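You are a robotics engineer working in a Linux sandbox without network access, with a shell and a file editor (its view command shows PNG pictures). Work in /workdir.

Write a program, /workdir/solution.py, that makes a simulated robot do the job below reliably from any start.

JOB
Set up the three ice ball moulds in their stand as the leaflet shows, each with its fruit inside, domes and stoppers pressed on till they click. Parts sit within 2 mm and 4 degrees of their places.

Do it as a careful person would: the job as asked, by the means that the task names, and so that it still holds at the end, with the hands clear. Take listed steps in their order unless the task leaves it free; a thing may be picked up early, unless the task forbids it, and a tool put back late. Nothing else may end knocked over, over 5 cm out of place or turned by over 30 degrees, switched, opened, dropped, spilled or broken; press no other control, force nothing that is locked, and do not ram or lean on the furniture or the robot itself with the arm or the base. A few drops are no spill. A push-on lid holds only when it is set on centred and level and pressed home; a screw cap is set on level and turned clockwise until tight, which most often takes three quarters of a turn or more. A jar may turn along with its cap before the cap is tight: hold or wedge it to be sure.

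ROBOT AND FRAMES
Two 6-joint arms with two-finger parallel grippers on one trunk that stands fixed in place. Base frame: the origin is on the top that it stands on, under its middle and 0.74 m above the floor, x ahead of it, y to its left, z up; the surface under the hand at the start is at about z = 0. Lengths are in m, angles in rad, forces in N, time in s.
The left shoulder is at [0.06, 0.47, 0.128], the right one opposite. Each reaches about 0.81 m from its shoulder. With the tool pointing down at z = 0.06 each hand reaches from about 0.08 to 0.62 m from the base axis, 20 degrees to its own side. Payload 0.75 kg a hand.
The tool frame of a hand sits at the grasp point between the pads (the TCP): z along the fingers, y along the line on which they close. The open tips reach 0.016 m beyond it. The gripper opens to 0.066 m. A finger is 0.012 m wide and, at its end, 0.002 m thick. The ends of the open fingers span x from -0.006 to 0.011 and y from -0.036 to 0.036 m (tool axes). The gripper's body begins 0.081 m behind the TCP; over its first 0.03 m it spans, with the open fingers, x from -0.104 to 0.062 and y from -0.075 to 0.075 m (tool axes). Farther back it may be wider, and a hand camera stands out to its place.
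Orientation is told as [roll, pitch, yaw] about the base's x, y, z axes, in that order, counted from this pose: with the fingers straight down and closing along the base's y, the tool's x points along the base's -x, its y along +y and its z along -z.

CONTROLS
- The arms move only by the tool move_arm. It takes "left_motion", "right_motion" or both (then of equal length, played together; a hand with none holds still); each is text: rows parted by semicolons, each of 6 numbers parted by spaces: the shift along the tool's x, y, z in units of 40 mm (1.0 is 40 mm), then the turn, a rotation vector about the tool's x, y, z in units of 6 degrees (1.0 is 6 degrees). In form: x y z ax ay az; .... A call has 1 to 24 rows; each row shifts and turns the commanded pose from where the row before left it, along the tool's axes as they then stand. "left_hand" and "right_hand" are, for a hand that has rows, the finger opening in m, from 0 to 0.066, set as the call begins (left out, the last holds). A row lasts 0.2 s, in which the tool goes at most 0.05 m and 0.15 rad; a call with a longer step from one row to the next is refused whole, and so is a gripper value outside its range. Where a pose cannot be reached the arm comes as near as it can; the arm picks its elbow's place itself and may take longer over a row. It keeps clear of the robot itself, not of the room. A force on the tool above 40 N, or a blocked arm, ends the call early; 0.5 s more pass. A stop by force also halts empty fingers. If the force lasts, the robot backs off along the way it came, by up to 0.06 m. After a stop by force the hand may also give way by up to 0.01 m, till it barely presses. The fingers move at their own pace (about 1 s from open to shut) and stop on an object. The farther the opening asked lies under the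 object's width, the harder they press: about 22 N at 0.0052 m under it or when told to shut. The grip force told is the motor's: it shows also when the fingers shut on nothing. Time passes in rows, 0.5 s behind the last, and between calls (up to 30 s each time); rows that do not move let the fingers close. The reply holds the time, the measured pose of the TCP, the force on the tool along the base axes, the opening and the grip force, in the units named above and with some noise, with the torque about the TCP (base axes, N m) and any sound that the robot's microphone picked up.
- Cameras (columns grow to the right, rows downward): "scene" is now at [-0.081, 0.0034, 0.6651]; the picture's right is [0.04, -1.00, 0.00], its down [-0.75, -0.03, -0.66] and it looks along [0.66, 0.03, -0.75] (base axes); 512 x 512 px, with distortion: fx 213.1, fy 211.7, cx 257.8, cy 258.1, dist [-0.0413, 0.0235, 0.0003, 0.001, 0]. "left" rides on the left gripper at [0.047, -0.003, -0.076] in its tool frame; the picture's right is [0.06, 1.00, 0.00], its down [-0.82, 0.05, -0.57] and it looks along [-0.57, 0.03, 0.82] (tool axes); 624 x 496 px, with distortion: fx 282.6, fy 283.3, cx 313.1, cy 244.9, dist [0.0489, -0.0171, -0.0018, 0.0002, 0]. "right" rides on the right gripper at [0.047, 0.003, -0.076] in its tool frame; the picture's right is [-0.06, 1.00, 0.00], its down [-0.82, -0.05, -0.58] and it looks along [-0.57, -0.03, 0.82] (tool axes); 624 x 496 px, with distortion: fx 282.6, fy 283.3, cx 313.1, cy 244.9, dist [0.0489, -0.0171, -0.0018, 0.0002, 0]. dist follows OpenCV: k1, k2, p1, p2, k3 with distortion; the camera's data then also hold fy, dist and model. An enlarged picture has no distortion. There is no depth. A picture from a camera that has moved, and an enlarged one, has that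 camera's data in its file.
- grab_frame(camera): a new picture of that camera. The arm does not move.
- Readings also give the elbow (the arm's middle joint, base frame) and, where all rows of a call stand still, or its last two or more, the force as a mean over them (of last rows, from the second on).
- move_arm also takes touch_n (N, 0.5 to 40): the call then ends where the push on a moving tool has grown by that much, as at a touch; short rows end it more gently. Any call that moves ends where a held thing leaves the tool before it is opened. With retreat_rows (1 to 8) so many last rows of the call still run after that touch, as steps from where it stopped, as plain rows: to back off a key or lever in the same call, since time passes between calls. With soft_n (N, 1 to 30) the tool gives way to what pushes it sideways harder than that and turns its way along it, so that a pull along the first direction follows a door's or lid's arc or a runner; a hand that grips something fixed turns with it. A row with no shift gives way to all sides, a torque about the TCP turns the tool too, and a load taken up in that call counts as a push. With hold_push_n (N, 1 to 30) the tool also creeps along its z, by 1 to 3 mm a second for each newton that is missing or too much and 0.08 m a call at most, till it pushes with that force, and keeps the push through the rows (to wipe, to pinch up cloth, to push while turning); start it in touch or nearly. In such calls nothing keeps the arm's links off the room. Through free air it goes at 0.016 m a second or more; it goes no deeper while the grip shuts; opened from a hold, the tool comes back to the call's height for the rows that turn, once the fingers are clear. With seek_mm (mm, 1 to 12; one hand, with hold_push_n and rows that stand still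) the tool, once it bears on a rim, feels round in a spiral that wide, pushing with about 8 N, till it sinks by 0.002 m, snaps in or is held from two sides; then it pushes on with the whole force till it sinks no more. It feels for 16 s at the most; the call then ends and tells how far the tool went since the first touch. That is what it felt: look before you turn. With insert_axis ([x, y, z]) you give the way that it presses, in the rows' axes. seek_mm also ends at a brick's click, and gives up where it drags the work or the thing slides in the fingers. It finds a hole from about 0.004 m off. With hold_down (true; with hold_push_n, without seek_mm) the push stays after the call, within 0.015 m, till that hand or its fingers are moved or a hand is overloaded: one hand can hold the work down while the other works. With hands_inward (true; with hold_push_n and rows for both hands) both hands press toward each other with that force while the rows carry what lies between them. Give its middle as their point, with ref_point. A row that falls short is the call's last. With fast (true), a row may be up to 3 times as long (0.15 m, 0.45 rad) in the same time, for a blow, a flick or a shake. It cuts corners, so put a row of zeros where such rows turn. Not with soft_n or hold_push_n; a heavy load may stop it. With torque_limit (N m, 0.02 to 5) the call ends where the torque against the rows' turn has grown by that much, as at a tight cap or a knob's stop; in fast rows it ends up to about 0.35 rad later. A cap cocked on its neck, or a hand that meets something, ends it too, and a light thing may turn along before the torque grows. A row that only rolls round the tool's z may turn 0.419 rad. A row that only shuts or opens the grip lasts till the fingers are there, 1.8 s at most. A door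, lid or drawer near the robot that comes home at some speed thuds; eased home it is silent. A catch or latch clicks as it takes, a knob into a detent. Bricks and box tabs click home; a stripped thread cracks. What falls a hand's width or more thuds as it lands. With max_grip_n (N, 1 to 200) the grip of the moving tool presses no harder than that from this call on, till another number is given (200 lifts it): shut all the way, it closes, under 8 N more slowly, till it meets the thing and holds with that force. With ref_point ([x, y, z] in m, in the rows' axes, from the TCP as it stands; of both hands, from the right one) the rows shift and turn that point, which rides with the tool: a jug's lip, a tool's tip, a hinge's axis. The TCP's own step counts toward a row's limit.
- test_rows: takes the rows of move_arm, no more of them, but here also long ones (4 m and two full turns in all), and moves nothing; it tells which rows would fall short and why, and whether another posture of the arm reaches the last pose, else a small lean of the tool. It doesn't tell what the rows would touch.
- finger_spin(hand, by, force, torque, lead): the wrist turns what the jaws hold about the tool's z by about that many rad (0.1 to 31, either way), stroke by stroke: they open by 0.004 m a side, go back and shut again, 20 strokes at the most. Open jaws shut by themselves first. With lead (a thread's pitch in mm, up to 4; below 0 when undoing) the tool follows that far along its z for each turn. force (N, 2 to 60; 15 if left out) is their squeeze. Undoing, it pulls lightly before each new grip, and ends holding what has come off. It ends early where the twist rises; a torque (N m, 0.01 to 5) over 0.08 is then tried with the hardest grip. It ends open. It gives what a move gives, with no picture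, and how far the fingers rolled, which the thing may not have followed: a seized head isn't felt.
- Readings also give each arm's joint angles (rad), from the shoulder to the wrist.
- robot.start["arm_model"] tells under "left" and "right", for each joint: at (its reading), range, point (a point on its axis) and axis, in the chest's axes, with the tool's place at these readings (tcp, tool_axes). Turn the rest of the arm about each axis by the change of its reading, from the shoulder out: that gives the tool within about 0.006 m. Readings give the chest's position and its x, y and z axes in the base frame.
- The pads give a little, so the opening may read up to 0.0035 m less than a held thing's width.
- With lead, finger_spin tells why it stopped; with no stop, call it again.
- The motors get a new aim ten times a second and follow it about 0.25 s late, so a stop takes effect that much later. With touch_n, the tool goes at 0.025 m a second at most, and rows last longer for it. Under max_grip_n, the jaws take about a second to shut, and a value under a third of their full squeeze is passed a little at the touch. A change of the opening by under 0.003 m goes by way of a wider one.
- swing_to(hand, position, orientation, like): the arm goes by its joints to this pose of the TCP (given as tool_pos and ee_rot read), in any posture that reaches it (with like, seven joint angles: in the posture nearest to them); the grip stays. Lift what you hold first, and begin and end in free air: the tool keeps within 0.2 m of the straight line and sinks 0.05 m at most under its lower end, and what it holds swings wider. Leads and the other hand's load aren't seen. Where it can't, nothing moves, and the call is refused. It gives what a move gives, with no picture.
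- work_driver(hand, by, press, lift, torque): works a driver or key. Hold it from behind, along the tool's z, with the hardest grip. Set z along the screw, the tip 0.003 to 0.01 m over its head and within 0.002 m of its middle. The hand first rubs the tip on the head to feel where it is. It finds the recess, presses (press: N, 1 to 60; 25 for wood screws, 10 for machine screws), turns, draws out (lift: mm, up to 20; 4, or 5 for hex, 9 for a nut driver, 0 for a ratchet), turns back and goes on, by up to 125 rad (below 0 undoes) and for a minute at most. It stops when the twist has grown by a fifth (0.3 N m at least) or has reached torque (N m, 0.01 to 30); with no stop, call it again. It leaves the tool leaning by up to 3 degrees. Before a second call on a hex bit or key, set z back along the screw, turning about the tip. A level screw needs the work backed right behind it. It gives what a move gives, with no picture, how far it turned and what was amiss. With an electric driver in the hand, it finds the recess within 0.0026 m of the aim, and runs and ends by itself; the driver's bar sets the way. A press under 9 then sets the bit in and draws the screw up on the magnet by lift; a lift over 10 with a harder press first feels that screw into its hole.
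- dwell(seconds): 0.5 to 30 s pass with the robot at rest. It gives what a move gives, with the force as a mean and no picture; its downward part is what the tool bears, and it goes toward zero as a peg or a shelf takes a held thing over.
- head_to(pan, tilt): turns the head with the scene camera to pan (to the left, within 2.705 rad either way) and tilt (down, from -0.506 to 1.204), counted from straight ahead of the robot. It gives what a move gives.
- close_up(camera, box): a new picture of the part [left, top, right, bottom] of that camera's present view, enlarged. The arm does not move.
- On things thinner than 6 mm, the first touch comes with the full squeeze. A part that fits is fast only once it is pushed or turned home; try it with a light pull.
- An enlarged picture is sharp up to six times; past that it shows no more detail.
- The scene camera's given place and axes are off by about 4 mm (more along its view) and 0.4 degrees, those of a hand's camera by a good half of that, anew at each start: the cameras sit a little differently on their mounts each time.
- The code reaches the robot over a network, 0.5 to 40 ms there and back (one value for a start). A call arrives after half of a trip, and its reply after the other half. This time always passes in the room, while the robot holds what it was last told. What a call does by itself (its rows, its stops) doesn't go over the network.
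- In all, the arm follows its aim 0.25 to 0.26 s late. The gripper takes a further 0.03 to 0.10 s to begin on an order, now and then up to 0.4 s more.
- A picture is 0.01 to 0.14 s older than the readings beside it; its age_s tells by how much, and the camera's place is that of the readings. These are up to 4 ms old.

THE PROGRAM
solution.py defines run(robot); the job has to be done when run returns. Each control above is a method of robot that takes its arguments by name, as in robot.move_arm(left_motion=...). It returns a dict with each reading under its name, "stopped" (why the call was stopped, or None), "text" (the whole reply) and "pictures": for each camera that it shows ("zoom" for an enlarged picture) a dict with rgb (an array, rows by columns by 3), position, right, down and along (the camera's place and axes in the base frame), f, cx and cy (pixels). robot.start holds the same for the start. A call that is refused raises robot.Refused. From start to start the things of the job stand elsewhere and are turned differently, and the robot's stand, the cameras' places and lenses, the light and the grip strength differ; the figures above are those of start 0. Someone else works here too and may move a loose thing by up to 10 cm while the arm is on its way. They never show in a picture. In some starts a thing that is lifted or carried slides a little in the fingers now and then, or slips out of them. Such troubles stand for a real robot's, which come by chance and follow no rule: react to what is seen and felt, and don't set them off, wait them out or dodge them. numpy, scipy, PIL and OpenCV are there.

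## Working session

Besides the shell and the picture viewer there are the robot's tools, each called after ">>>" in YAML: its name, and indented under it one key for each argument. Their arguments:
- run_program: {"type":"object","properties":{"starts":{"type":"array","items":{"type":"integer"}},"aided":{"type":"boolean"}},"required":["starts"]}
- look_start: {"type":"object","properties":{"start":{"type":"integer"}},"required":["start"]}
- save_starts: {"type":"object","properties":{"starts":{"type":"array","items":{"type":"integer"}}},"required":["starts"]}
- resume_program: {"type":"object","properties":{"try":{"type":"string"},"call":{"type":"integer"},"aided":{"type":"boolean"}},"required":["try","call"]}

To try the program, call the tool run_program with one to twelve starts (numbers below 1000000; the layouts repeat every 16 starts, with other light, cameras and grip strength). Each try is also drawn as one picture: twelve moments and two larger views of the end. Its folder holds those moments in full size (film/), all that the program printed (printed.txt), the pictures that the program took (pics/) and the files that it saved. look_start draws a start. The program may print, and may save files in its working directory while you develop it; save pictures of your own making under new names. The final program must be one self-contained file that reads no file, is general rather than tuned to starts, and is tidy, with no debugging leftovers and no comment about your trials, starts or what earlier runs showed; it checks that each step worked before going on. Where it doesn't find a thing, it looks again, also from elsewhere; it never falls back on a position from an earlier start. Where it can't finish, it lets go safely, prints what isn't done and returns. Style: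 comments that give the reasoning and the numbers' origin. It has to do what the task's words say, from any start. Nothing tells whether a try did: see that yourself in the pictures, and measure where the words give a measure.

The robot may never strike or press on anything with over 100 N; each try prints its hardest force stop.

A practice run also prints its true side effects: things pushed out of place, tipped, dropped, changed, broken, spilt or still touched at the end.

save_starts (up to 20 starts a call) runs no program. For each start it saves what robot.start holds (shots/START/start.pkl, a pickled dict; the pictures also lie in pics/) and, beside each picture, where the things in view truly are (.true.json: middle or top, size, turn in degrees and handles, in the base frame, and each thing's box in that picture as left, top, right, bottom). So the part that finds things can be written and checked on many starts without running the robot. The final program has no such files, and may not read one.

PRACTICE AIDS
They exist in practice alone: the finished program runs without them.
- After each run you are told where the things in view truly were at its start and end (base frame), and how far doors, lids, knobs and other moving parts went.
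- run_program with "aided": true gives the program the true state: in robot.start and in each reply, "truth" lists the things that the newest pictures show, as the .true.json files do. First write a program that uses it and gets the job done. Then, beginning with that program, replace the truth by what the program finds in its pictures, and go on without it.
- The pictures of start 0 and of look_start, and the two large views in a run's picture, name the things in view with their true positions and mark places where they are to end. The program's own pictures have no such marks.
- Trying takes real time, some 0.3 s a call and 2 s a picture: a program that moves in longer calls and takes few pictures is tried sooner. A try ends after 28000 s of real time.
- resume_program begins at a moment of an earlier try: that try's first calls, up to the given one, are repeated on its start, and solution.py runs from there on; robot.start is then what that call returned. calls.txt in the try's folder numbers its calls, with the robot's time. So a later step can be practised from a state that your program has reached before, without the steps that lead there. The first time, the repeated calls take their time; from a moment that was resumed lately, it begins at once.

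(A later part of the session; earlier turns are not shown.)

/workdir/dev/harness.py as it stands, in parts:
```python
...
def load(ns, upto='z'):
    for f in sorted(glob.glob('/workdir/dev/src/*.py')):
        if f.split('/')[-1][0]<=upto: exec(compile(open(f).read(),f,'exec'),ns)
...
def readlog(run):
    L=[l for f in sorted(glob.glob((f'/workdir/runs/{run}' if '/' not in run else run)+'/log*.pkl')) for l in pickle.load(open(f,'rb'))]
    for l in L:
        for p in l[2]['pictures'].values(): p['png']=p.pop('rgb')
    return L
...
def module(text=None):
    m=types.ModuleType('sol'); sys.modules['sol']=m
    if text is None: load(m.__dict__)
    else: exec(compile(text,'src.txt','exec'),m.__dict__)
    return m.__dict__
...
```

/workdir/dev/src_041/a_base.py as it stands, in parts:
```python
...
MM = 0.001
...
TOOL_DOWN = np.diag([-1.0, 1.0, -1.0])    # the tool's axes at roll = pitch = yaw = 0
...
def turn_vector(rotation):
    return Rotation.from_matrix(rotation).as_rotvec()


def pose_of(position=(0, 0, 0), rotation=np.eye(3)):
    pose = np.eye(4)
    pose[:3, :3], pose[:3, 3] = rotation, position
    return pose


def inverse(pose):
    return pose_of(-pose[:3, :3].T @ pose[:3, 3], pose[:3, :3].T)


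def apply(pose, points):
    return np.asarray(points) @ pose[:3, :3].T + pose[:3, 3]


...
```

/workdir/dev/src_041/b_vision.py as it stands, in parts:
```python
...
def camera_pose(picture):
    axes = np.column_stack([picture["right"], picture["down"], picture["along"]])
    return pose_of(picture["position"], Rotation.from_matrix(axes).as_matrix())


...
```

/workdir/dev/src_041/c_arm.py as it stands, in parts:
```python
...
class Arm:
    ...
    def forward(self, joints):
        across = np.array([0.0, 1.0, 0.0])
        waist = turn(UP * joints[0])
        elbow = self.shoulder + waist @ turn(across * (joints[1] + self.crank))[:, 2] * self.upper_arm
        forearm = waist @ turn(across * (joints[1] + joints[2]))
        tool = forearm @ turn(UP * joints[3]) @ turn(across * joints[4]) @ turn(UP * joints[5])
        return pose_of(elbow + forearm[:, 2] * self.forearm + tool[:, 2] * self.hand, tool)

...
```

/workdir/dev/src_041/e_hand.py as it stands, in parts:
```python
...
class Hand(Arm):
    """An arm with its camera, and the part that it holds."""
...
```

>>> run_program:
  starts: [412,413,414,415,416,417,418,419,420,421,422,423]

```text
start 412: the program ran to its end; ended at 595 s after 431 calls; force stops 0; side effects: none; picture: runs/041_start412/film.png
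truly, at the start (base frame, m): mould cup middle [0.431, 0.405, 0.029], turned 103.0 degrees; cherry middle [0.253, 0.404, 0.022], turned -100.0 degrees; mould cup middle [0.417, 0.254, 0.029], turned -67.0 degrees; melon ball middle [0.357, 0.102, 0.012], turned 89.0 degrees; mould cup middle [0.232, 0.482, 0.018], turned -113.0 degrees; green grape middle [0.172, 0.236, 0.01], turned -168.0 degrees; mould dome middle [0.202, -0.374, 0.026], turned 158.0 degrees; mould stopper middle [0.438, -0.334, 0.012], turned 75.0 degrees; mould dome middle [0.174, -0.065, 0.021], turned 55.0 degrees; mould stopper middle [0.345, -0.387, 0.009], turned 11.0 degrees; mould dome middle [0.346, -0.174, 0.032], turned -95.0 degrees; mould stopper middle [0.43, -0.036, 0.012], turned -36.0 degrees; ice mould stand middle [0.28, 0.05, 0.012], turned -90.0 degrees; dome board middle [0.306, -0.256, 0.01], turned -78.0 degrees; ice ball moulds leaflet middle [0.596, 0.063, 0.133], turned -94.0 degrees; fruit board middle [0.338, 0.339, 0.007], turned -88.0 degrees
truly, at the end (base frame, m): mould cup middle [0.285, 0.126, 0.028], turned 57.0 degrees; mould cup middle [0.286, 0.05, 0.028], turned -111.0 degrees; melon ball middle [0.286, 0.05, 0.028], turned 62.0 degrees; mould cup middle [0.285, -0.025, 0.028], turned -161.0 degrees; mould dome middle [0.285, 0.126, 0.06], turned 66.0 degrees; mould stopper middle [0.285, 0.126, 0.083], turned 170.0 degrees; mould dome middle [0.286, 0.05, 0.06], turned 86.0 degrees; mould stopper middle [0.286, 0.05, 0.083], turned 44.0 degrees; mould dome middle [0.285, -0.025, 0.06], turned -81.0 degrees; mould stopper middle [0.285, -0.025, 0.083], turned -35.0 degrees; fruit board middle [0.338, 0.339, 0.007], turned -88.0 degrees; dome board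 middle [0.306, -0.256, 0.01], turned -78.0 degrees; checked tea towel middle [0.267, 0.7, 0.019], its own corners [[0.354, 0.665, 0.01], [0.28, 0.741, 0.001], [0.174, 0.782, 0.001], [0.284, 0.634, 0.042]], 20% lying open; cocktail napkin middle [0.105, 0.698, 0.015], its own corners [[0.082, 0.72, 0.004], [0.071, 0.82, 0.001], [0.094, 0.636, 0.033], [0.187, 0.652, 0.001]], 32% lying open
Looking again: the blue stopper has moved.
All three moulds are set up.

start 413: the program ran to its end; ended at 614 s after 444 calls; force stops 0; side effects: none; picture: runs/041_start413/film.png
truly, at the start (base frame, m): mould cup middle [0.38, 0.241, 0.029], turned 159.0 degrees; cherry middle [0.438, 0.181, 0.011], turned 179.0 degrees; mould cup middle [0.477, 0.323, 0.023], turned 33.0 degrees; melon ball middle [0.259, 0.444, 0.023], turned 120.0 degrees; mould cup middle [0.39, 0.057, 0.018], turned 17.0 degrees; green grape middle [0.299, 0.367, 0.021], turned 19.0 degrees; mould dome middle [0.399, -0.383, 0.022], turned 105.0 degrees; mould stopper middle [0.39, -0.069, 0.012], turned 79.0 degrees; mould dome middle [0.176, -0.054, 0.021], turned 177.0 degrees; mould stopper middle [0.41, -0.217, 0.009], turned 79.0 degrees; mould dome middle [0.207, -0.39, 0.021], turned 38.0 degrees; mould stopper middle [0.291, -0.342, 0.023], turned -135.0 degrees; fruit board middle [0.35, 0.33, 0.007], turned -93.0 degrees; dome board middle [0.289, -0.245, 0.01], turned -92.0 degrees; ice mould stand middle [0.28, 0.05, 0.012], turned -90.0 degrees; ice ball moulds leaflet middle [0.588, 0.034, 0.133], turned -86.0 degrees
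truly, at the end (base frame, m): mould cup middle [0.285, 0.126, 0.028], turned 127.0 degrees; cherry middle [0.285, 0.127, 0.027], turned -153.0 degrees; mould cup middle [0.286, 0.05, 0.028], turned -47.0 degrees; mould cup middle [0.285, -0.026, 0.028], turned -58.0 degrees; mould dome middle [0.285, 0.126, 0.06], turned -164.0 degrees; mould stopper middle [0.285, 0.126, 0.083], turned 139.0 degrees; mould dome middle [0.286, 0.05, 0.06], turned -169.0 degrees; mould stopper middle [0.286, 0.05, 0.083], turned 43.0 degrees; mould dome middle [0.285, -0.026, 0.06], turned 71.0 degrees; mould stopper middle [0.285, -0.026, 0.083], turned -105.0 degrees; fruit board middle [0.35, 0.33, 0.007], turned -93.0 degrees; dome board middle [0.289, -0.245, 0.01], turned -92.0 degrees; checked tea towel middle [0.267, 0.699, 0.019], its own corners [[0.354, 0.665, 0.01], [0.28, 0.741, 0.001], [0.174, 0.782, 0.001], [0.284, 0.634, 0.042]], 20% lying open; cocktail napkin middle [0.105, 0.698, 0.015], its own corners [[0.082, 0.72, 0.004], [0.071, 0.82, 0.001], [0.094, 0.636, 0.033], [0.187, 0.652, 0.001]], 32% lying open; ice mould stand middle [0.28, 0.05, 0.012], turned -90.0 degrees
All three moulds are set up.

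start 414: the program ran to its end; ended at 538 s after 385 calls; force stops 0; side effects: none; picture: runs/041_start414/film.png
truly, at the start (base frame, m): mould cup middle [0.474, 0.317, 0.018], turned 26.0 degrees; cherry middle [0.206, 0.241, 0.011], turned 87.0 degrees; mould cup middle [0.288, 0.399, 0.029], turned 2.0 degrees; melon ball middle [0.175, 0.099, 0.012], turned 166.0 degrees; mould cup middle [0.399, 0.412, 0.029], turned -174.0 degrees; green grape middle [0.355, 0.32, 0.021], turned 93.0 degrees; mould dome middle [0.402, -0.332, 0.029], turned 24.0 degrees; mould stopper middle [0.365, -0.035, 0.012], turned -10.0 degrees; mould dome middle [0.229, -0.219, 0.029], turned -37.0 degrees; mould stopper middle [0.47, -0.247, 0.012], turned 56.0 degrees; mould dome middle [0.401, -0.126, 0.032], turned 30.0 degrees; mould stopper middle [0.177, -0.302, 0.012], turned 1.0 degrees; dome board middle [0.339, -0.211, 0.01], turned -90.0 degrees; ice mould stand middle [0.28, 0.05, 0.012], turned -90.0 degrees; ice ball moulds leaflet middle [0.604, 0.02, 0.133], turned -89.0 degrees; fruit board middle [0.335, 0.304, 0.007], turned -86.0 degrees
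truly, at the end (base frame, m): mould cup middle [0.285, 0.126, 0.028], turned -46.0 degrees; mould cup middle [0.285, 0.051, 0.028], turned -62.0 degrees; mould cup middle [0.284, -0.025, 0.028], turned 136.0 degrees; green grape middle [0.285, -0.025, 0.026], turned 45.0 degrees; mould dome middle [0.285, 0.126, 0.06], turned -172.0 degrees; mould stopper middle [0.285, 0.126, 0.083], turned 5.0 degrees; mould dome middle [0.285, 0.051, 0.06], turned -139.0 degrees; mould stopper middle [0.285, 0.051, 0.083], turned 100.0 degrees; mould dome middle [0.284, -0.025, 0.06], turned 41.0 degrees; mould stopper middle [0.284, -0.025, 0.083], turned -35.0 degrees; fruit board middle [0.335, 0.304, 0.007], turned -86.0 degrees; dome board middle [0.339, -0.211, 0.01], turned -90.0 degrees; checked tea towel middle [0.267, 0.699, 0.019], its own corners [[0.354, 0.665, 0.01], [0.28, 0.741, 0.001], [0.174, 0.782, 0.001], [0.284, 0.634, 0.042]], 20% lying open; cocktail napkin middle [0.105, 0.698, 0.015], its own corners [[0.082, 0.72, 0.004], [0.071, 0.82, 0.001], [0.094, 0.636, 0.033], [0.187, 0.652, 0.001]], 32% lying open
All three moulds are set up.

start 415: the program ran to its end; ended at 592 s after 415 calls; force stops 0; side effects: none; picture: runs/041_start415/film.png
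truly, at the start (base frame, m): mould cup middle [0.222, 0.33, 0.029], turned 171.0 degrees; cherry middle [0.296, 0.369, 0.022], turned -35.0 degrees; mould cup middle [0.318, 0.22, 0.029], turned -61.0 degrees; melon ball middle [0.172, 0.125, 0.012], turned -159.0 degrees; mould cup middle [0.439, 0.444, 0.018], turned -28.0 degrees; green grape middle [0.171, 0.194, 0.01], turned -22.0 degrees; mould dome middle [0.345, -0.301, 0.032], turned 170.0 degrees; mould stopper middle [0.36, 0.02, 0.012], turned -128.0 degrees; mould dome middle [0.405, -0.115, 0.032], turned -2.0 degrees; mould stopper middle [0.206, -0.277, 0.012], turned 23.0 degrees; mould dome middle [0.288, -0.384, 0.021], turned -5.0 degrees; mould stopper middle [0.322, -0.106, 0.023], turned -124.0 degrees; dome board middle [0.335, -0.216, 0.01], turned -86.0 degrees; ice mould stand middle [0.28, 0.05, 0.012], turned -90.0 degrees; fruit board middle [0.316, 0.315, 0.007], turned -94.0 degrees; ice ball moulds leaflet middle [0.602, 0.027, 0.133], turned -93.0 degrees
truly, at the end (base frame, m): mould cup middle [0.285, 0.126, 0.028], turned 175.0 degrees; cherry middle [0.285, 0.125, 0.027], turned -62.0 degrees; mould cup middle [0.285, 0.049, 0.028], turned -91.0 degrees; mould cup middle [0.285, -0.026, 0.028], turned -149.0 degrees; mould dome middle [0.285, 0.126, 0.06], turned -111.0 degrees; mould stopper middle [0.285, 0.126, 0.083], turned -146.0 degrees; mould dome middle [0.285, 0.049, 0.06], turned 13.0 degrees; mould stopper middle [0.285, 0.049, 0.083], turned 98.0 degrees; mould dome middle [0.285, -0.026, 0.06], turned 38.0 degrees; mould stopper middle [0.285, -0.026, 0.083], turned -169.0 degrees; fruit board middle [0.316, 0.315, 0.007], turned -94.0 degrees; dome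 board middle [0.335, -0.216, 0.01], turned -86.0 degrees; checked tea towel middle [0.267, 0.699, 0.019], its own corners [[0.354, 0.665, 0.01], [0.28, 0.741, 0.001], [0.174, 0.782, 0.001], [0.284, 0.634, 0.042]], 20% lying open; cocktail napkin middle [0.105, 0.698, 0.015], its own corners [[0.082, 0.72, 0.004], [0.071, 0.82, 0.001], [0.094, 0.636, 0.033], [0.187, 0.652, 0.001]], 32% lying open
All three moulds are set up.

start 416: the program ran to its end; ended at 598 s after 427 calls; force stops 0; side effects: none; picture: runs/041_start416/film.png
truly, at the start (base frame, m): mould cup middle [0.421, 0.399, 0.029], turned -146.0 degrees; cherry middle [0.178, 0.232, 0.011], turned -111.0 degrees; mould cup middle [0.245, 0.399, 0.026], turned -146.0 degrees; melon ball middle [0.305, 0.237, 0.023], turned 162.0 degrees; mould cup middle [0.182, 0.12, 0.018], turned 166.0 degrees; green grape middle [0.366, 0.114, 0.01], turned -134.0 degrees; mould dome middle [0.211, -0.314, 0.027], turned -20.0 degrees; mould stopper middle [0.304, -0.255, 0.023], turned 77.0 degrees; mould dome middle [0.299, -0.375, 0.021], turned -9.0 degrees; mould stopper middle [0.171, -0.212, 0.012], turned -44.0 degrees; mould dome middle [0.386, 0.007, 0.021], turned 32.0 degrees; mould stopper middle [0.193, -0.14, 0.012], turned 128.0 degrees; dome board middle [0.325, -0.218, 0.01], turned -90.0 degrees; ice mould stand middle [0.28, 0.05, 0.012], turned -90.0 degrees; fruit board middle [0.352, 0.331, 0.007], turned -93.0 degrees; ice ball moulds leaflet middle [0.584, 0.04, 0.133], turned -93.0 degrees
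truly, at the end (base frame, m): mould cup middle [0.285, 0.126, 0.028], turned 141.0 degrees; mould cup middle [0.285, 0.051, 0.028], turned 169.0 degrees; melon ball middle [0.285, 0.051, 0.028], turned 131.0 degrees; mould cup middle [0.285, -0.026, 0.028], turned 136.0 degrees; green grape middle [0.285, -0.027, 0.026], turned -163.0 degrees; mould dome middle [0.285, 0.126, 0.06], turned -131.0 degrees; mould stopper middle [0.285, 0.126, 0.083], turned -58.0 degrees; mould dome middle [0.285, 0.051, 0.06], turned 21.0 degrees; mould stopper middle [0.285, 0.051, 0.083], turned -45.0 degrees; mould dome middle [0.285, -0.026, 0.06], turned 17.0 degrees; mould stopper middle [0.285, -0.026, 0.083], turned 171.0 degrees; fruit board middle [0.352, 0.331, 0.007], turned -93.0 degrees; dome board middle [0.325, -0.218, 0.01], turned -90.0 degrees; checked tea towel middle [0.267, 0.7, 0.019], its own corners [[0.354, 0.665, 0.01], [0.28, 0.741, 0.001], [0.174, 0.782, 0.001], [0.284, 0.634, 0.042]], 20% lying open; cocktail napkin middle [0.105, 0.698, 0.015], its own corners [[0.082, 0.72, 0.004], [0.071, 0.82, 0.001], [0.094, 0.636, 0.033], [0.187, 0.652, 0.001]], 32% lying open
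Looking again: the blue cup slipped out of the fingers.
All three moulds are set up.

start 417: the program ran to its end; ended at 545 s after 406 calls; force stops 0; side effects: none; picture: runs/041_start417/film.png
truly, at the start (base frame, m): mould cup middle [0.42, -0.02, 0.018], turned 41.0 degrees; cherry middle [0.231, 0.393, 0.022], turned 87.0 degrees; mould cup middle [0.174, 0.079, 0.018], turned 179.0 degrees; melon ball middle [0.371, 0.286, 0.023], turned -85.0 degrees; mould cup middle [0.425, 0.178, 0.018], turned 73.0 degrees; green grape middle [0.315, 0.462, 0.01], turned -151.0 degrees; mould dome middle [0.301, -0.377, 0.021], turned 46.0 degrees; mould stopper middle [0.417, -0.291, 0.023], turned -34.0 degrees; mould dome middle [0.403, 0.089, 0.021], turned -72.0 degrees; mould stopper middle [0.186, -0.043, 0.012], turned 123.0 degrees; mould dome middle [0.324, -0.23, 0.032], turned 173.0 degrees; mould stopper middle [0.432, -0.087, 0.012], turned 162.0 degrees; dome board middle [0.323, -0.204, 0.01], turned -92.0 degrees; ice mould stand middle [0.28, 0.05, 0.012], turned -90.0 degrees; fruit board middle [0.325, 0.318, 0.007], turned -90.0 degrees; ice ball moulds leaflet middle [0.578, 0.046, 0.133], turned -89.0 degrees
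truly, at the end (base frame, m): mould cup middle [0.286, 0.125, 0.028], turned 42.0 degrees; mould cup middle [0.286, 0.05, 0.028], turned -168.0 degrees; melon ball middle [0.286, 0.05, 0.028], turned -112.0 degrees; mould cup middle [0.285, -0.025, 0.028], turned 118.0 degrees; mould dome middle [0.286, 0.125, 0.06], turned 139.0 degrees; mould stopper middle [0.286, 0.125, 0.083], turned 57.0 degrees; mould dome middle [0.286, 0.05, 0.06], turned -56.0 degrees; mould stopper middle [0.286, 0.05, 0.083], turned 107.0 degrees; mould dome middle [0.285, -0.025, 0.06], turned -157.0 degrees; mould stopper middle [0.285, -0.025, 0.083], turned 165.0 degrees; fruit board middle [0.325, 0.318, 0.007], turned -90.0 degrees; dome board middle [0.323, -0.204, 0.01], turned -92.0 degrees; checked tea towel middle [0.267, 0.699, 0.019], its own corners [[0.354, 0.665, 0.01], [0.28, 0.741, 0.001], [0.174, 0.782, 0.001], [0.284, 0.634, 0.042]], 20% lying open; cocktail napkin middle [0.105, 0.698, 0.015], its own corners [[0.082, 0.72, 0.004], [0.071, 0.82, 0.001], [0.094, 0.636, 0.033], [0.187, 0.652, 0.001]], 32% lying open
Looking again: the cherry has moved.
All three moulds are set up.

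start 418: the program ran to its end; ended at 592 s after 421 calls; force stops 0; side effects: none; picture: runs/041_start418/film.png
truly, at the start (base frame, m): mould cup middle [0.211, 0.279, 0.026], turned -91.0 degrees; cherry middle [0.321, 0.343, 0.022], turned 35.0 degrees; mould cup middle [0.399, 0.121, 0.018], turned -32.0 degrees; melon ball middle [0.315, 0.281, 0.023], turned -96.0 degrees; mould cup middle [0.413, 0.474, 0.018], turned 62.0 degrees; green grape middle [0.191, 0.207, 0.01], turned 12.0 degrees; mould dome middle [0.214, -0.322, 0.032], turned -14.0 degrees; mould stopper middle [0.221, -0.193, 0.023], turned 82.0 degrees; mould dome middle [0.304, -0.319, 0.032], turned -144.0 degrees; mould stopper middle [0.416, -0.275, 0.009], turned -98.0 degrees; mould dome middle [0.183, 0.022, 0.021], turned -76.0 degrees; mould stopper middle [0.447, -0.174, 0.012], turned -155.0 degrees; dome board middle [0.3, -0.227, 0.01], turned -97.0 degrees; ice mould stand middle [0.28, 0.05, 0.012], turned -90.0 degrees; fruit board middle [0.325, 0.318, 0.007], turned -90.0 degrees; ice ball moulds leaflet middle [0.562, 0.08, 0.133], turned -89.0 degrees
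truly, at the end (base frame, m): mould cup middle [0.285, 0.126, 0.028], turned -153.0 degrees; cherry middle [0.284, 0.126, 0.027], turned -12.0 degrees; mould cup middle [0.285, 0.05, 0.028], turned -18.0 degrees; melon ball middle [0.285, 0.05, 0.028], turned -123.0 degrees; mould cup middle [0.285, -0.025, 0.028], turned -29.0 degrees; mould dome middle [0.285, 0.126, 0.06], turned -40.0 degrees; mould stopper middle [0.285, 0.126, 0.083], turned 75.0 degrees; mould dome middle [0.285, 0.05, 0.06], turned -114.0 degrees; mould stopper middle [0.285, 0.05, 0.083], turned 91.0 degrees; mould dome middle [0.285, -0.025, 0.06], turned -76.0 degrees; mould stopper middle [0.285, -0.025, 0.083], turned -108.0 degrees; fruit board middle [0.325, 0.318, 0.007], turned -90.0 degrees; dome board middle [0.3, -0.227, 0.01], turned -97.0 degrees; checked tea towel middle [0.267, 0.699, 0.019], its own corners [[0.354, 0.665, 0.01], [0.28, 0.741, 0.001], [0.174, 0.782, 0.001], [0.284, 0.634, 0.042]], 20% lying open; cocktail napkin middle [0.105, 0.698, 0.015], its own corners [[0.082, 0.72, 0.004], [0.071, 0.82, 0.001], [0.094, 0.636, 0.033], [0.187, 0.652, 0.001]], 32% lying open
Looking again: the blue dome slipped out of the fingers.
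All three moulds are set up.

start 419: the program ran to its end; ended at 549 s after 394 calls; force stops 0; side effects: none; picture: runs/041_start419/film.png
truly, at the start (base frame, m): mould cup middle [0.123, 0.336, 0.018], turned -70.0 degrees; cherry middle [0.372, 0.344, 0.022], turned -123.0 degrees; mould cup middle [0.2, 0.434, 0.029], turned 34.0 degrees; melon ball middle [0.334, 0.178, 0.012], turned 161.0 degrees; mould cup middle [0.12, 0.242, 0.018], turned 62.0 degrees; green grape middle [0.259, 0.223, 0.021], turned -176.0 degrees; mould dome middle [0.134, -0.111, 0.021], turned -103.0 degrees; mould stopper middle [0.3, -0.09, 0.012], turned -75.0 degrees; mould dome middle [0.349, -0.01, 0.021], turned 72.0 degrees; mould stopper middle [0.19, -0.349, 0.012], turned 32.0 degrees; mould dome middle [0.304, -0.379, 0.021], turned 113.0 degrees; mould stopper middle [0.162, -0.23, 0.012], turned 85.0 degrees; fruit board middle [0.287, 0.338, 0.007], turned -83.0 degrees; ice ball moulds leaflet middle [0.54, 0.057, 0.133], turned -93.0 degrees; ice mould stand middle [0.23, 0.05, 0.012], turned -90.0 degrees; dome board middle [0.275, -0.218, 0.01], turned -90.0 degrees
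truly, at the end (base frame, m): mould cup middle [0.235, 0.125, 0.028], turned -72.0 degrees; cherry middle [0.235, 0.125, 0.027], turned -167.0 degrees; mould cup middle [0.235, 0.05, 0.028], turned -13.0 degrees; melon ball middle [0.235, 0.05, 0.028], turned 129.0 degrees; mould cup middle [0.235, -0.026, 0.028], turned 90.0 degrees; mould dome middle [0.235, 0.125, 0.06], turned -75.0 degrees; mould stopper middle [0.235, 0.125, 0.083], turned -29.0 degrees; mould dome middle [0.235, 0.05, 0.06], turned 57.0 degrees; mould stopper middle [0.235, 0.05, 0.083], turned -133.0 degrees; mould dome middle [0.235, -0.026, 0.06], turned 173.0 degrees; mould stopper middle [0.235, -0.026, 0.083], turned 84.0 degrees; fruit board middle [0.287, 0.338, 0.007], turned -83.0 degrees; dome board middle [0.275, -0.218, 0.01], turned -90.0 degrees; checked tea towel middle [0.217, 0.699, 0.019], its own corners [[0.304, 0.665, 0.01], [0.23, 0.741, 0.001], [0.124, 0.782, 0.001], [0.234, 0.634, 0.042]], 20% lying open
All three moulds are set up.

start 420: the program ran to its end; ended at 591 s after 412 calls; force stops 0; side effects: none; picture: runs/041_start420/film.png
truly, at the start (base frame, m): mould cup middle [0.183, 0.119, 0.018], turned -15.0 degrees; cherry middle [0.39, 0.106, 0.011], turned 136.0 degrees; mould cup middle [0.44, 0.338, 0.018], turned -88.0 degrees; melon ball middle [0.344, 0.262, 0.023], turned 112.0 degrees; mould cup middle [0.191, 0.373, 0.027], turned 70.0 degrees; green grape middle [0.222, 0.291, 0.021], turned -24.0 degrees; mould dome middle [0.428, -0.36, 0.026], turned -18.0 degrees; mould stopper middle [0.319, -0.215, 0.023], turned -41.0 degrees; mould dome middle [0.198, -0.311, 0.028], turned 29.0 degrees; mould stopper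 middle [0.436, -0.01, 0.012], turned -141.0 degrees; mould dome middle [0.21, -0.161, 0.029], turned -16.0 degrees; mould stopper middle [0.442, -0.195, 0.012], turned 34.0 degrees; dome board middle [0.315, -0.235, 0.01], turned -94.0 degrees; ice mould stand middle [0.28, 0.05, 0.012], turned -90.0 degrees; fruit board middle [0.311, 0.318, 0.007], turned -79.0 degrees; ice ball moulds leaflet middle [0.605, 0.088, 0.133], turned -88.0 degrees
truly, at the end (base frame, m): mould cup middle [0.285, 0.126, 0.028], turned -17.0 degrees; cherry middle [0.285, 0.126, 0.027], turned 137.0 degrees; mould cup middle [0.285, 0.051, 0.028], turned -177.0 degrees; melon ball middle [0.285, 0.051, 0.028], turned 83.0 degrees; mould cup middle [0.285, -0.026, 0.028], turned 133.0 degrees; mould dome middle [0.285, 0.126, 0.06], turned 48.0 degrees; mould stopper middle [0.285, 0.126, 0.083], turned -175.0 degrees; mould dome middle [0.285, 0.051, 0.06], turned -103.0 degrees; mould stopper middle [0.285, 0.051, 0.083], turned -139.0 degrees; mould dome middle [0.285, -0.026, 0.06], turned -98.0 degrees; mould stopper middle [0.285, -0.026, 0.083], turned 45.0 degrees; fruit board middle [0.311, 0.318, 0.007], turned -79.0 degrees; dome board middle [0.315, -0.235, 0.01], turned -94.0 degrees; checked tea towel middle [0.267, 0.7, 0.019], its own corners [[0.354, 0.665, 0.01], [0.28, 0.741, 0.001], [0.174, 0.782, 0.001], [0.284, 0.634, 0.042]], 20% lying open; cocktail napkin middle [0.105, 0.698, 0.015], its own corners [[0.082, 0.72, 0.004], [0.071, 0.82, 0.001], [0.094, 0.636, 0.033], [0.187, 0.652, 0.001]], 32% lying open
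All three moulds are set up.

start 421: the program ran to its end; ended at 531 s after 376 calls; force stops 0; side effects: none; picture: runs/041_start421/film.png
truly, at the start (base frame, m): mould cup middle [0.207, 0.253, 0.023], turned -145.0 degrees; cherry middle [0.239, 0.36, 0.022], turned -9.0 degrees; mould cup middle [0.272, 0.473, 0.018], turned -34.0 degrees; melon ball middle [0.202, 0.104, 0.012], turned 73.0 degrees; mould cup middle [0.315, 0.231, 0.029], turned 144.0 degrees; green grape middle [0.183, 0.17, 0.01], turned 103.0 degrees; mould dome middle [0.4, -0.364, 0.028], turned -151.0 degrees; mould stopper middle [0.241, -0.11, 0.012], turned 43.0 degrees; mould dome middle [0.407, -0.236, 0.032], turned 63.0 degrees; mould stopper middle [0.193, -0.017, 0.012], turned 166.0 degrees; mould dome middle [0.207, -0.219, 0.021], turned 64.0 degrees; mould stopper middle [0.366, 0.062, 0.012], turned 79.0 degrees; fruit board middle [0.336, 0.308, 0.007], turned -93.0 degrees; ice mould stand middle [0.28, 0.05, 0.012], turned -90.0 degrees; dome board middle [0.341, -0.238, 0.01], turned -93.0 degrees; ice ball moulds leaflet middle [0.613, 0.082, 0.133], turned -90.0 degrees
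truly, at the end (base frame, m): mould cup middle [0.285, 0.126, 0.028], turned -129.0 degrees; mould cup middle [0.285, 0.051, 0.028], turned -124.0 degrees; mould cup middle [0.285, -0.026, 0.028], turned 66.0 degrees; mould dome middle [0.285, 0.126, 0.06], turned 19.0 degrees; mould stopper middle [0.285, 0.126, 0.083], turned 57.0 degrees; mould dome middle [0.285, 0.051, 0.06], turned 79.0 degrees; mould stopper middle [0.285, 0.051, 0.083], turned -179.0 degrees; mould dome middle [0.285, -0.026, 0.06], turned 63.0 degrees; mould stopper middle [0.285, -0.026, 0.083], turned 167.0 degrees; fruit board middle [0.337, 0.308, 0.007], turned -93.0 degrees; dome board middle [0.341, -0.238, 0.01], turned -93.0 degrees; checked tea towel middle [0.267, 0.7, 0.019], its own corners [[0.354, 0.665, 0.01], [0.28, 0.741, 0.001], [0.174, 0.782, 0.001], [0.284, 0.634, 0.042]], 20% lying open; cocktail napkin middle [0.105, 0.698, 0.015], its own corners [[0.082, 0.72, 0.004], [0.071, 0.82, 0.001], [0.094, 0.636, 0.033], [0.187, 0.652, 0.001]], 32% lying open
All three moulds are set up.

start 422: the program ran to its end; ended at 627 s after 441 calls; force stops 0; side effects: none; picture: runs/041_start422/film.png
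truly, at the start (base frame, m): mould cup middle [0.27, 0.475, 0.018], turned -90.0 degrees; cherry middle [0.088, 0.199, 0.011], turned 27.0 degrees; mould cup middle [0.305, 0.164, 0.018], turned -16.0 degrees; melon ball middle [0.245, 0.4, 0.023], turned -127.0 degrees; mould cup middle [0.098, 0.337, 0.018], turned -37.0 degrees; green grape middle [0.27, 0.352, 0.021], turned -174.0 degrees; mould dome middle [0.085, -0.293, 0.021], turned 154.0 degrees; mould stopper middle [0.17, -0.33, 0.023], turned -96.0 degrees; mould dome middle [0.3, -0.133, 0.032], turned 44.0 degrees; mould stopper middle [0.152, -0.249, 0.023], turned -26.0 degrees; mould dome middle [0.103, -0.188, 0.028], turned 158.0 degrees; mould stopper middle [0.342, 0.04, 0.012], turned 125.0 degrees; ice mould stand middle [0.18, 0.05, 0.012], turned -90.0 degrees; ice ball moulds leaflet middle [0.504, 0.067, 0.133], turned -89.0 degrees; dome board middle [0.22, -0.226, 0.01], turned -84.0 degrees; fruit board middle [0.228, 0.318, 0.007], turned -90.0 degrees
truly, at the end (base frame, m): mould cup middle [0.185, 0.126, 0.028], turned -165.0 degrees; mould cup middle [0.185, 0.05, 0.028], turned -91.0 degrees; mould cup middle [0.185, -0.026, 0.028], turned -38.0 degrees; green grape middle [0.185, -0.025, 0.026], turned 140.0 degrees; mould dome middle [0.185, 0.126, 0.06], turned -102.0 degrees; mould stopper middle [0.185, 0.126, 0.083], turned 37.0 degrees; mould dome middle [0.185, 0.05, 0.06], turned 74.0 degrees; mould stopper middle [0.185, 0.05, 0.083], turned 123.0 degrees; mould dome middle [0.185, -0.026, 0.06], turned 61.0 degrees; mould stopper middle [0.185, -0.026, 0.083], turned 171.0 degrees; fruit board middle [0.228, 0.318, 0.007], turned -90.0 degrees; dome board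 middle [0.22, -0.226, 0.01], turned -84.0 degrees; checked tea towel middle [0.167, 0.699, 0.019], its own corners [[0.254, 0.665, 0.01], [0.18, 0.741, 0.001], [0.074, 0.782, 0.001], [0.184, 0.634, 0.042]], 20% lying open; ice ball moulds leaflet middle [0.504, 0.067, 0.133], turned -89.0 degrees
Looking again: the teal stopper does not come true over its seat.
All three moulds are set up.

start 423: the program ran to its end; ended at 733 s after 496 calls; force stops 0; side effects: none; picture: runs/041_start423/film.png
truly, at the start (base frame, m): mould cup middle [0.339, 0.295, 0.029], turned -151.0 degrees; cherry middle [0.256, 0.328, 0.022], turned 8.0 degrees; mould cup middle [0.4, 0.067, 0.018], turned 42.0 degrees; melon ball middle [0.178, 0.299, 0.012], turned 101.0 degrees; mould cup middle [0.233, 0.449, 0.024], turned 145.0 degrees; green grape middle [0.331, 0.472, 0.01], turned -83.0 degrees; mould dome middle [0.411, -0.364, 0.021], turned 95.0 degrees; mould stopper middle [0.446, -0.123, 0.009], turned -86.0 degrees; mould dome middle [0.456, -0.279, 0.021], turned 162.0 degrees; mould stopper middle [0.356, -0.367, 0.012], turned -33.0 degrees; mould dome middle [0.341, -0.261, 0.032], turned 41.0 degrees; mould stopper middle [0.189, -0.03, 0.012], turned 32.0 degrees; dome board middle [0.325, -0.218, 0.01], turned -90.0 degrees; ice mould stand middle [0.28, 0.05, 0.012], turned -90.0 degrees; fruit board middle [0.319, 0.311, 0.007], turned -93.0 degrees; ice ball moulds leaflet middle [0.583, 0.021, 0.133], turned -85.0 degrees
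truly, at the end (base frame, m): mould cup middle [0.286, 0.127, 0.028], turned -174.0 degrees; cherry middle [0.285, 0.127, 0.027], turned 16.0 degrees; mould cup middle [0.285, 0.05, 0.028], turned 49.0 degrees; mould cup middle [0.285, -0.025, 0.028], turned -18.0 degrees; green grape middle [0.286, -0.024, 0.026], turned 157.0 degrees; mould dome middle [0.286, 0.127, 0.06], turned -30.0 degrees; mould stopper middle [0.286, 0.127, 0.083], turned -45.0 degrees; mould dome middle [0.285, 0.05, 0.06], turned -169.0 degrees; mould stopper middle [0.285, 0.05, 0.083], turned -13.0 degrees; mould dome middle [0.285, -0.025, 0.06], turned 82.0 degrees; mould stopper middle [0.285, -0.025, 0.083], turned 16.0 degrees; fruit board middle [0.319, 0.311, 0.007], turned -93.0 degrees; dome board middle [0.325, -0.218, 0.01], turned -90.0 degrees; checked tea towel middle [0.267, 0.699, 0.019], its own corners [[0.354, 0.665, 0.01], [0.28, 0.741, 0.001], [0.174, 0.782, 0.001], [0.284, 0.634, 0.042]], 20% lying open; cocktail napkin middle [0.105, 0.698, 0.015], its own corners [[0.082, 0.72, 0.004], [0.071, 0.82, 0.001], [0.094, 0.636, 0.033], [0.187, 0.652, 0.001]], 32% lying open
Looking again: the blue dome slipped out of the fingers.
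Looking again: the teal dome slipped out of the fingers.
All three moulds are set up.
```

```bash
cd /workdir/dev; cmp ../solution.py built_041.py && echo "solution = built_041"; rm -rf src_041; cp -r src src_041; cat /tmp/y3.log | tr '\n' ';'; cat > y4.py <<'E'
import pickle,glob,numpy as np
np.set_printoptions(precision=1,suppress=True,linewidth=170)
for run,a,b in (('037_start301',510,526),('037_start301',595,610),('039_start409',374,390)):
    try: D=pickle.load(open(f'/tmp/settle_{run}.pkl','rb'))
    except Exception as e: print(e); continue
    print(run)
    for d in D:
        if a<=d['call']<=b and 'after' in d:
            print(d['call'],d['ways'],'lead',(d['cmd']-d['goal'])*1e3,'err',(d['reply']-d['goal'])*1e3,'creep',(d['after']-d['reply'])*1e3,d['J']@(d['after']-d['goal'])*1e3)
E
python3 y4.py
```

```text
solution = built_041
035_start204 53;Looking again: the pink stopper has moved.;035_start201 53;Looking again: the fingers met something at the melon ball.;035_start202 52;035_start207 58;Looking again: the pink cup slipped out of the fingers.;035_start205 57;Looking again: the blue stopper does not go in.;035_start206 64;035_start208 55;035_start211 57;Looking again: the pink cup has moved.;035_start209 55;035_start212 49;Looking again: the blue cup has moved.;035_start214 56;035_start215 67;Looking again: the blue cup slipped out of the fingers.;Looking again: the teal cup slipped out of the fingers.;Looking again: the cherry slipped out of the fingers.;Looking again: the grape slipped out of the fingers.;Looking again: the blue dome slipped out of the fingers.;Looking again: the teal dome slipped out of the fingers.;Looking again: the teal stopper slipped out of the fingers.;037_start300 73;Looking again: the blue cup is not where it was seen.;Looking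 again: the pink cup slipped out of the fingers.;Looking again: the blue dome slipped out of the fingers.;Looking again: the pink dome slipped out of the fingers.;Looking again: the pink stopper does not come true over its seat.;037_start301 78;Looking again: the blue cup slipped out of the fingers.;Looking again: the pink cup slipped out of the fingers.;Looking again: the teal cup slipped out of the fingers.;Looking again: the melon ball slipped out of the fingers.;Looking again: the grape slipped out of the fingers.;Looking again: the blue dome slipped out of the fingers.;Looking again: the pink stopper slipped out of the fingers.;037_start314 60;Looking again: the blue cup slipped out of the fingers.;Looking again: the teal cup slipped out of the fingers.;Looking again: the blue dome slipped out of the fingers.;Looking again: the teal dome slipped out of the fingers.;037_start337 65;Looking again: the teal cup slipped out of the fingers.;Looking again: the teal cup slipped out of the fingers.;Looking again: the melon ball slipped out of the fingers.;Looking again: the blue dome slipped out of the fingers.;Looking again: the pink stopper slipped out of the fingers.;Looking again: the teal stopper slipped out of the fingers.;037_start327 70;Looking again: the melon ball slipped out of the fingers.;Looking again: the teal dome slipped out of the fingers.;Looking again: the blue stopper slipped out of the fingers.;Looking again: the pink stopper slipped out of the fingers.;037_start335 83;039_start409 56;Looking again: the teal cup slipped out of the fingers.;Looking again: the cherry slipped out of the fingers.;Looking again: the melon ball slipped out of the fingers.;Looking again: the grape slipped out of the fingers.;Looking again: the blue stopper slipped out of the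 fingers.;037_start345 53;Looking again: the blue cup slipped out of the fingers.;Looking again: the cherry slipped out of the fingers.;Looking again: the melon ball slipped out of the fingers.;Looking again: the blue dome slipped out of the fingers.;Looking again: the blue stopper does not go in.;037_start341 66;037_start301
512 [ 1  1  1  1 -1 -1] lead [ 1. -3. -3.  3. -3. -7.] err [-4.7 -1.4  8.8 -5.1 -8.8 -7.9] creep [-0.3  6.8 -9.3  1.6  4.6  1.5] [-2.5 -1.8 -3.1]
514 [ 1  1  1  1 -1 -1] lead [  5.7  -1.6 -11.8   8.1   5.8   0.9] err [ 1.1  1.  -3.3 -3.4  0.7  3. ] creep [ -1.3   7.3 -10.7   1.1   5.9   1.3] [-0.1 -1.8 -0.3]
516 [ 1  1  1  1 -1 -1] lead [ 4.6 -2.6 -8.5 11.5  5.  -2.2] err [ 0.7  2.9 -0.   4.9  1.7 -1.4] creep [ -0.9   6.6 -10.2   1.    5.2   2.3] [ 0.9 -1.1 -0.7]
518 [ 1  1  1  1 -1 -1] lead [ 3.9 -5.5 -8.5  6.6  3.3 -0.8] err [ 0.3  1.2 -4.4 -5.5  2.8  6.4] creep [ -0.9   6.4 -10.   -0.2   4.9   2. ] [-0.8 -1.7 -0.3]
520 [ 1  1  1  1 -1 -1] lead [ 3.6 -6.6 -4.1 12.1  0.5 -7.2] err [ 0.5 -0.5  0.2  1.4  0.8 -3.2] creep [ -0.9   6.7 -10.7   0.1   4.7   2.8] [ 0.3 -1.4  0.2]
522 [ 1  1  1  1 -1 -1] lead [ 3.1 -6.1 -4.4 10.6 -0.3 -4.1] err [-0.7 -2.1  3.1 -1.3 -3.3  0.2] creep [ -0.5   7.2 -10.8   0.    5.    1.9] [-0.4 -1.6 -0.6]
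524 [ 1  1  1  1 -1 -1] lead [ 3.8 -3.9 -7.5 11.9  3.  -4.3] err [ 0.3  2.  -3.6 -0.1  1.8  1.7] creep [-1.   5.3 -8.5  0.1  3.6  1.9] [-0.1 -1.8 -0.1]
037_start301
596 [ 1  1  1  1 -1  1] lead [ 1. -3. -3.  3. -3.  3.] err [  0.6  12.2 -12.9   2.2   6.7   5.4] creep [ 0.3 -4.7  7.  -2.3 -4.2  1.5] [-0.   0.9 -2. ]
598 [ 1  1  1  1 -1  1] lead [  0.4 -15.2   9.9   0.8  -9.7  -2.4] err [ 0.7 -1.2 -3.5 -7.7  1.7 -3.4] creep [ 0.3 -3.5  5.1 -2.  -3.6  1.2] [ 1.2 -0.6  1.9]
600 [ 1  1  1  1 -1  1] lead [ -0.4 -14.1  13.4   8.6 -11.4   1. ] err [ 0.6  2.8  3.2  6.2 -3.2  1.1] creep [ 0.6 -3.6  5.4 -2.2 -4.   2.1] [-1.6  0.1 -2.2]
602 [ 1  1  1  1 -1  1] lead [ -1.  -16.9  10.2   2.3  -8.2  -0.1] err [-2.3 -0.5 -1.7  1.3  0.5 -3.1] creep [ 0.5 -4.3  7.2 -3.2 -4.9  1.8] [ 0.9 -0.9  0.8]
604 [ 1  1  1  1 -1  1] lead [  1.3 -16.4  11.9   1.   -8.8   3. ] err [-1.  -0.5 -1.4 -3.5  2.  -2.2] creep [ 0.3 -3.1  5.1 -2.7 -3.   1.6] [ 1.1 -1.3  0.7]
606 [ 1  1  1  1 -1  1] lead [  2.3 -15.9  13.3   4.5 -10.8   5.1] err [ 1.9  1.3  2.7  3.8 -3.7  6.4] creep [ 0.7 -4.1  6.9 -2.1 -3.7  0.6] [-1.8 -0.  -1.5]
608 [ 1  1  1  1 -1  1] lead [  0.4 -17.2  10.5   0.7  -7.1  -1.3] err [-0.4 -1.5 -0.1 -0.2  0.2 -0.4] creep [ 0.7 -5.6  9.9 -2.7 -6.1  2.1] [-0.1 -1.2  0.6]
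039_start409
375 [ 1  1  1  1 -1  1] lead [ 1. -3. -3.  3. -3.  3.] err [ 0.2  9.9 -9.9  1.8 10.   0.2] creep [-0.2 -1.9  3.7 -1.4 -1.5  0.6] [-0.1 -0.  -2.2]
377 [ 1  1  1  1 -1  1] lead [  0.8 -12.9   6.9   1.2 -13.    2.8] err [ -2.9  -4.4   8.1  -0.3 -10.8  -7.9] creep [ 0.1 -2.9  4.6 -0.9 -2.6  0.1] [ 1.1 -1.3 -0.1]
379 [ 1  1  1  1 -1  1] lead [ 3.7 -8.5 -1.2  1.5 -2.2 10.8] err [ 3.2  5.  -8.7  1.4  6.4  2.4] creep [ 0.2 -2.2  3.1 -2.2 -1.1  0.2] [-1.2  1.1  0.2]
381 [ 1  1  1  1 -1  1] lead [  0.4 -13.5   7.5   0.   -8.6   8.4] err [ 0.2 -4.9  5.8 -7.7 -2.8  0.5] creep [ 0.5 -0.8  1.6 -1.5 -1.2  1.7] [ 0.7 -1.6  0.6]
383 [ 1  1  1  1 -1  1] lead [ 0.2 -8.6  1.7  7.7 -5.8  7.9] err [-1.5  1.   1.3  9.  -3.6 -0.6] creep [ 0.1 -1.5  0.6 -2.   2.4  0.9] [-0.6  0.1 -0.3]
385 [ 1  1  1  1 -1  1] lead [ 1.8 -9.6  0.4 -1.3 -2.2  8.5] err [ 0.6  1.7 -2.9 -5.   6.2  0.6] creep [ 0.  -1.6  2.3 -1.1 -0.4  1.3] [ 0.3 -1.2 -0. ]
387 [ 1  1  1  1 -1  1] lead [  1.1 -11.3   3.3   3.7  -8.4   7.9] err [-0.  -0.1  0.1  5.7 -4.2 -0.8] creep [ 0.2 -1.9  2.4 -2.3 -0.8  0.2] [-0.5  0.6  0.3]
```

```bash
cd /workdir/dev; cat > y5.py <<'E'
import harness,sys,numpy as np
np.set_printoptions(precision=2,suppress=True,linewidth=170)
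ns=harness.module(); globals().update({k:v for k,v in ns.items() if not k.startswith('__')})
L=harness.readlog('037_start301')
for i in (512,513,514): print(i,L[i][0],[k for k in L[i][2] if k!='truth'],list(L[i][2]['pictures']), [ {k:v for k,v in p.items() if k in('age_s','position')} for p in L[i][2]['pictures'].values()])
def reading(r,side): return pose_of(r[side+'_tool_pos'],Rotation.from_euler('xyz',r[side+'_ee_rot']).as_matrix()@TOOL_DOWN)
class R: start=L[0][2]
for side in ('left','right'):
    h=Hand(R,side); print(side,'told',h.told_mount[:3,3]/MM)
    n=0
    for i in range(1,len(L)-1):
        if L[i][0]=='close_up' and L[i][1]['camera']==side and L[i-1][0]=='move_arm':
            n+=1
            if n%5: continue
            r=L[i-1][2]; rd=reading(r,side); cam=camera_pose(L[i][2]['pictures']['zoom']); 
            q=np.delete(r[side+'_joint angles'],2)*h.senses; fk=h.forward(q)
            # camera place in the frame of the reading / of the joints' model
            print(i,'roll %.1f'%q[5],'cam in reading',apply(inverse(rd),cam[:3,3])/MM,'cam in fk',apply(inverse(fk),cam[:3,3])/MM,'reading-fk base',(rd-fk)[:3,3]/MM,turn_vector(rd[:3,:3]@fk[:3,:3].T)*1e3)
E
python3 y5.py
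```

```text
512 move_arm ['stopped', 'text', 'time', 'left_tool_pos', 'left_ee_rot', 'left_ft_force', 'left_mean force', 'left_moment', 'left_gripper_width', 'left_gripper_force', 'left_joint angles', 'left_elbow', 'right_tool_pos', 'right_ee_rot', 'right_ft_force', 'right_mean force', 'right_moment', 'right_gripper_width', 'right_gripper_force', 'right_joint angles', 'right_elbow', "left joints allow a turn about the tool's z of", 'chest position', 'chest axes', 'head pan, tilt', 'pictures'] [] []
513 close_up ['stopped', 'text', '1.03 times; it has an f, cx and cy of its own', 'pictures'] ['zoom'] [{'position': array([0.25, 0.04, 0.19]), 'age_s': 0.023}]
514 move_arm ['stopped', 'text', 'time', 'left_tool_pos', 'left_ee_rot', 'left_ft_force', 'left_mean force', 'left_moment', 'left_gripper_width', 'left_gripper_force', 'left_joint angles', 'left_elbow', 'right_tool_pos', 'right_ee_rot', 'right_ft_force', 'right_mean force', 'right_moment', 'right_gripper_width', 'right_gripper_force', 'right_joint angles', 'right_elbow', "left joints allow a turn about the tool's z of", 'chest position', 'chest axes', 'head pan, tilt', 'pictures'] [] []
left told [ 46.94  -3.52 -74.87]
40 roll -0.1 cam in reading [ 46.56  -2.83 -74.46] cam in fk [ 46.57  -2.95 -74.28] reading-fk base [ 0.08 -0.07 -0.1 ] [-0.81 -1.15  2.55]
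60 roll 0.3 cam in reading [ 46.66  -3.02 -74.71] cam in fk [ 46.63  -2.59 -74.33] reading-fk base [ 0.38  0.2  -0.49] [ 1.69  0.45 -0.02]
84 roll -0.8 cam in reading [ 47.37  -3.46 -74.79] cam in fk [ 47.68  -3.95 -74.53] reading-fk base [-0.05 -0.57 -0.2 ] [ 0.52  0.   -0.58]
113 roll 0.5 cam in reading [ 46.45  -2.64 -74.57] cam in fk [ 46.22  -2.8  -74.65] reading-fk base [-0.11 -0.28  0.13] [-0.57 -0.66  0.17]
140 roll 0.4 cam in reading [ 46.59  -2.79 -74.52] cam in fk [ 46.24  -3.37 -74.06] reading-fk base [-0.74 -0.34 -0.45] [ 0.52  2.13 -0.09]
166 roll 0.9 cam in reading [ 46.22  -2.91 -74.61] cam in fk [ 46.33  -2.82 -74.23] reading-fk base [ 0.13  0.07 -0.37] [-0.4   0.52  1.58]
188 roll -0.1 cam in reading [ 47.36  -3.46 -74.28] cam in fk [ 47.15  -3.53 -74.22] reading-fk base [ 0.22 -0.06 -0.04] [-0.29 -0.21  0.39]
212 roll 0.7 cam in reading [ 46.7   -3.1  -74.48] cam in fk [ 46.33  -3.08 -74.61] reading-fk base [ 0.28 -0.37  0.23] [-1.61 -0.33  1.25]
231 roll -0.1 cam in reading [ 46.7   -3.02 -74.59] cam in fk [ 46.79  -2.74 -74.3 ] reading-fk base [ 0.29  0.23 -0.34] [0.19 0.31 1.92]
305 roll 0.0 cam in reading [ 46.29  -2.79 -74.67] cam in fk [ 46.26  -2.81 -74.03] reading-fk base [-0.05 -0.04 -0.65] [0.2  0.26 0.2 ]
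330 roll -0.0 cam in reading [ 46.29  -2.6  -74.37] cam in fk [ 46.67  -3.09 -74.42] reading-fk base [-0.47  0.17  0.13] [-1.07 -0.78  1.06]
358 roll -0.2 cam in reading [ 46.25  -2.96 -74.83] cam in fk [ 46.23  -3.33 -74.77] reading-fk base [-0.3  -0.09 -0.06] [ 1.07 -0.28  0.31]
385 roll 0.5 cam in reading [ 46.33  -2.7  -74.72] cam in fk [ 46.36  -2.35 -74.64] reading-fk base [ 0.43 -0.18 -0.02] [-1.61 -1.24  0.19]
441 roll 0.4 cam in reading [ 46.72  -2.95 -74.69] cam in fk [ 46.32  -3.16 -74.65] reading-fk base [-0.02 -0.55  0.32] [-2.79 -0.16  0.79]
459 roll 0.5 cam in reading [ 46.8   -3.05 -74.78] cam in fk [ 46.64  -3.25 -74.63] reading-fk base [-0.16 -0.4   0.14] [-2.7  -0.83 -1.  ]
513 roll 1.1 cam in reading [ 46.22  -2.14 -74.96] cam in fk [ 46.42  -2.04 -74.87] reading-fk base [ 0.16 -0.17  0.04] [-2.33  0.74  0.64]
523 roll 1.1 cam in reading [ 46.06  -2.04 -75.14] cam in fk [ 46.12  -2.   -75.07] reading-fk base [ 0.16 -0.02  0.  ] [-0.49 -0.78  0.25]
550 roll 2.6 cam in reading [ 47.99  -2.14 -74.99] cam in fk [ 47.76  -2.35 -75.19] reading-fk base [-0.06  0.    0.36] [0.24 0.72 2.91]
565 roll 1.1 cam in reading [ 46.28  -2.32 -75.23] cam in fk [ 46.37  -2.59 -75.28] reading-fk base [-0.12  0.19  0.09] [-1.03  0.02  1.46]
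right told [ 46.2    2.26 -76.19]
239 roll 0.9 cam in reading [ 46.4    2.79 -75.51] cam in fk [ 46.31   2.92 -75.66] reading-fk base [0.24 0.13 0.28] [-0.36 -1.71  1.09]
273 roll -1.8 cam in reading [ 47.59   3.18 -75.41] cam in fk [ 47.5    3.36 -75.27] reading-fk base [-0.13 -0.21 -0.16] [-0.51  0.93 -0.85]
408 roll -0.0 cam in reading [ 46.88   2.41 -75.71] cam in fk [ 46.98   2.19 -75.64] reading-fk base [ 0.06 -0.39 -0.1 ] [-1.79 -0.49 -0.16]
428 roll 0.1 cam in reading [ 46.83   2.01 -76.31] cam in fk [ 47.2    2.08 -76.5 ] reading-fk base [-0.07 -0.28  0.25] [ 0.45 -1.69 -1.43]
481 roll -0.7 cam in reading [ 47.44   2.15 -76.11] cam in fk [ 47.22   1.98 -76.18] reading-fk base [0.37 0.22 0.07] [ 0.11 -1.86 -0.84]
597 roll 0.1 cam in reading [ 47.12   2.12 -76.3 ] cam in fk [ 46.94   2.55 -76.32] reading-fk base [-0.23  0.36  0.03] [-0.25 -0.35 -0.35]
607 roll 0.1 cam in reading [ 47.17   2.25 -76.08] cam in fk [ 46.93   2.59 -75.86] reading-fk base [ 0.01  0.5  -0.1 ] [ 1.95 -1.39 -1.78]
```

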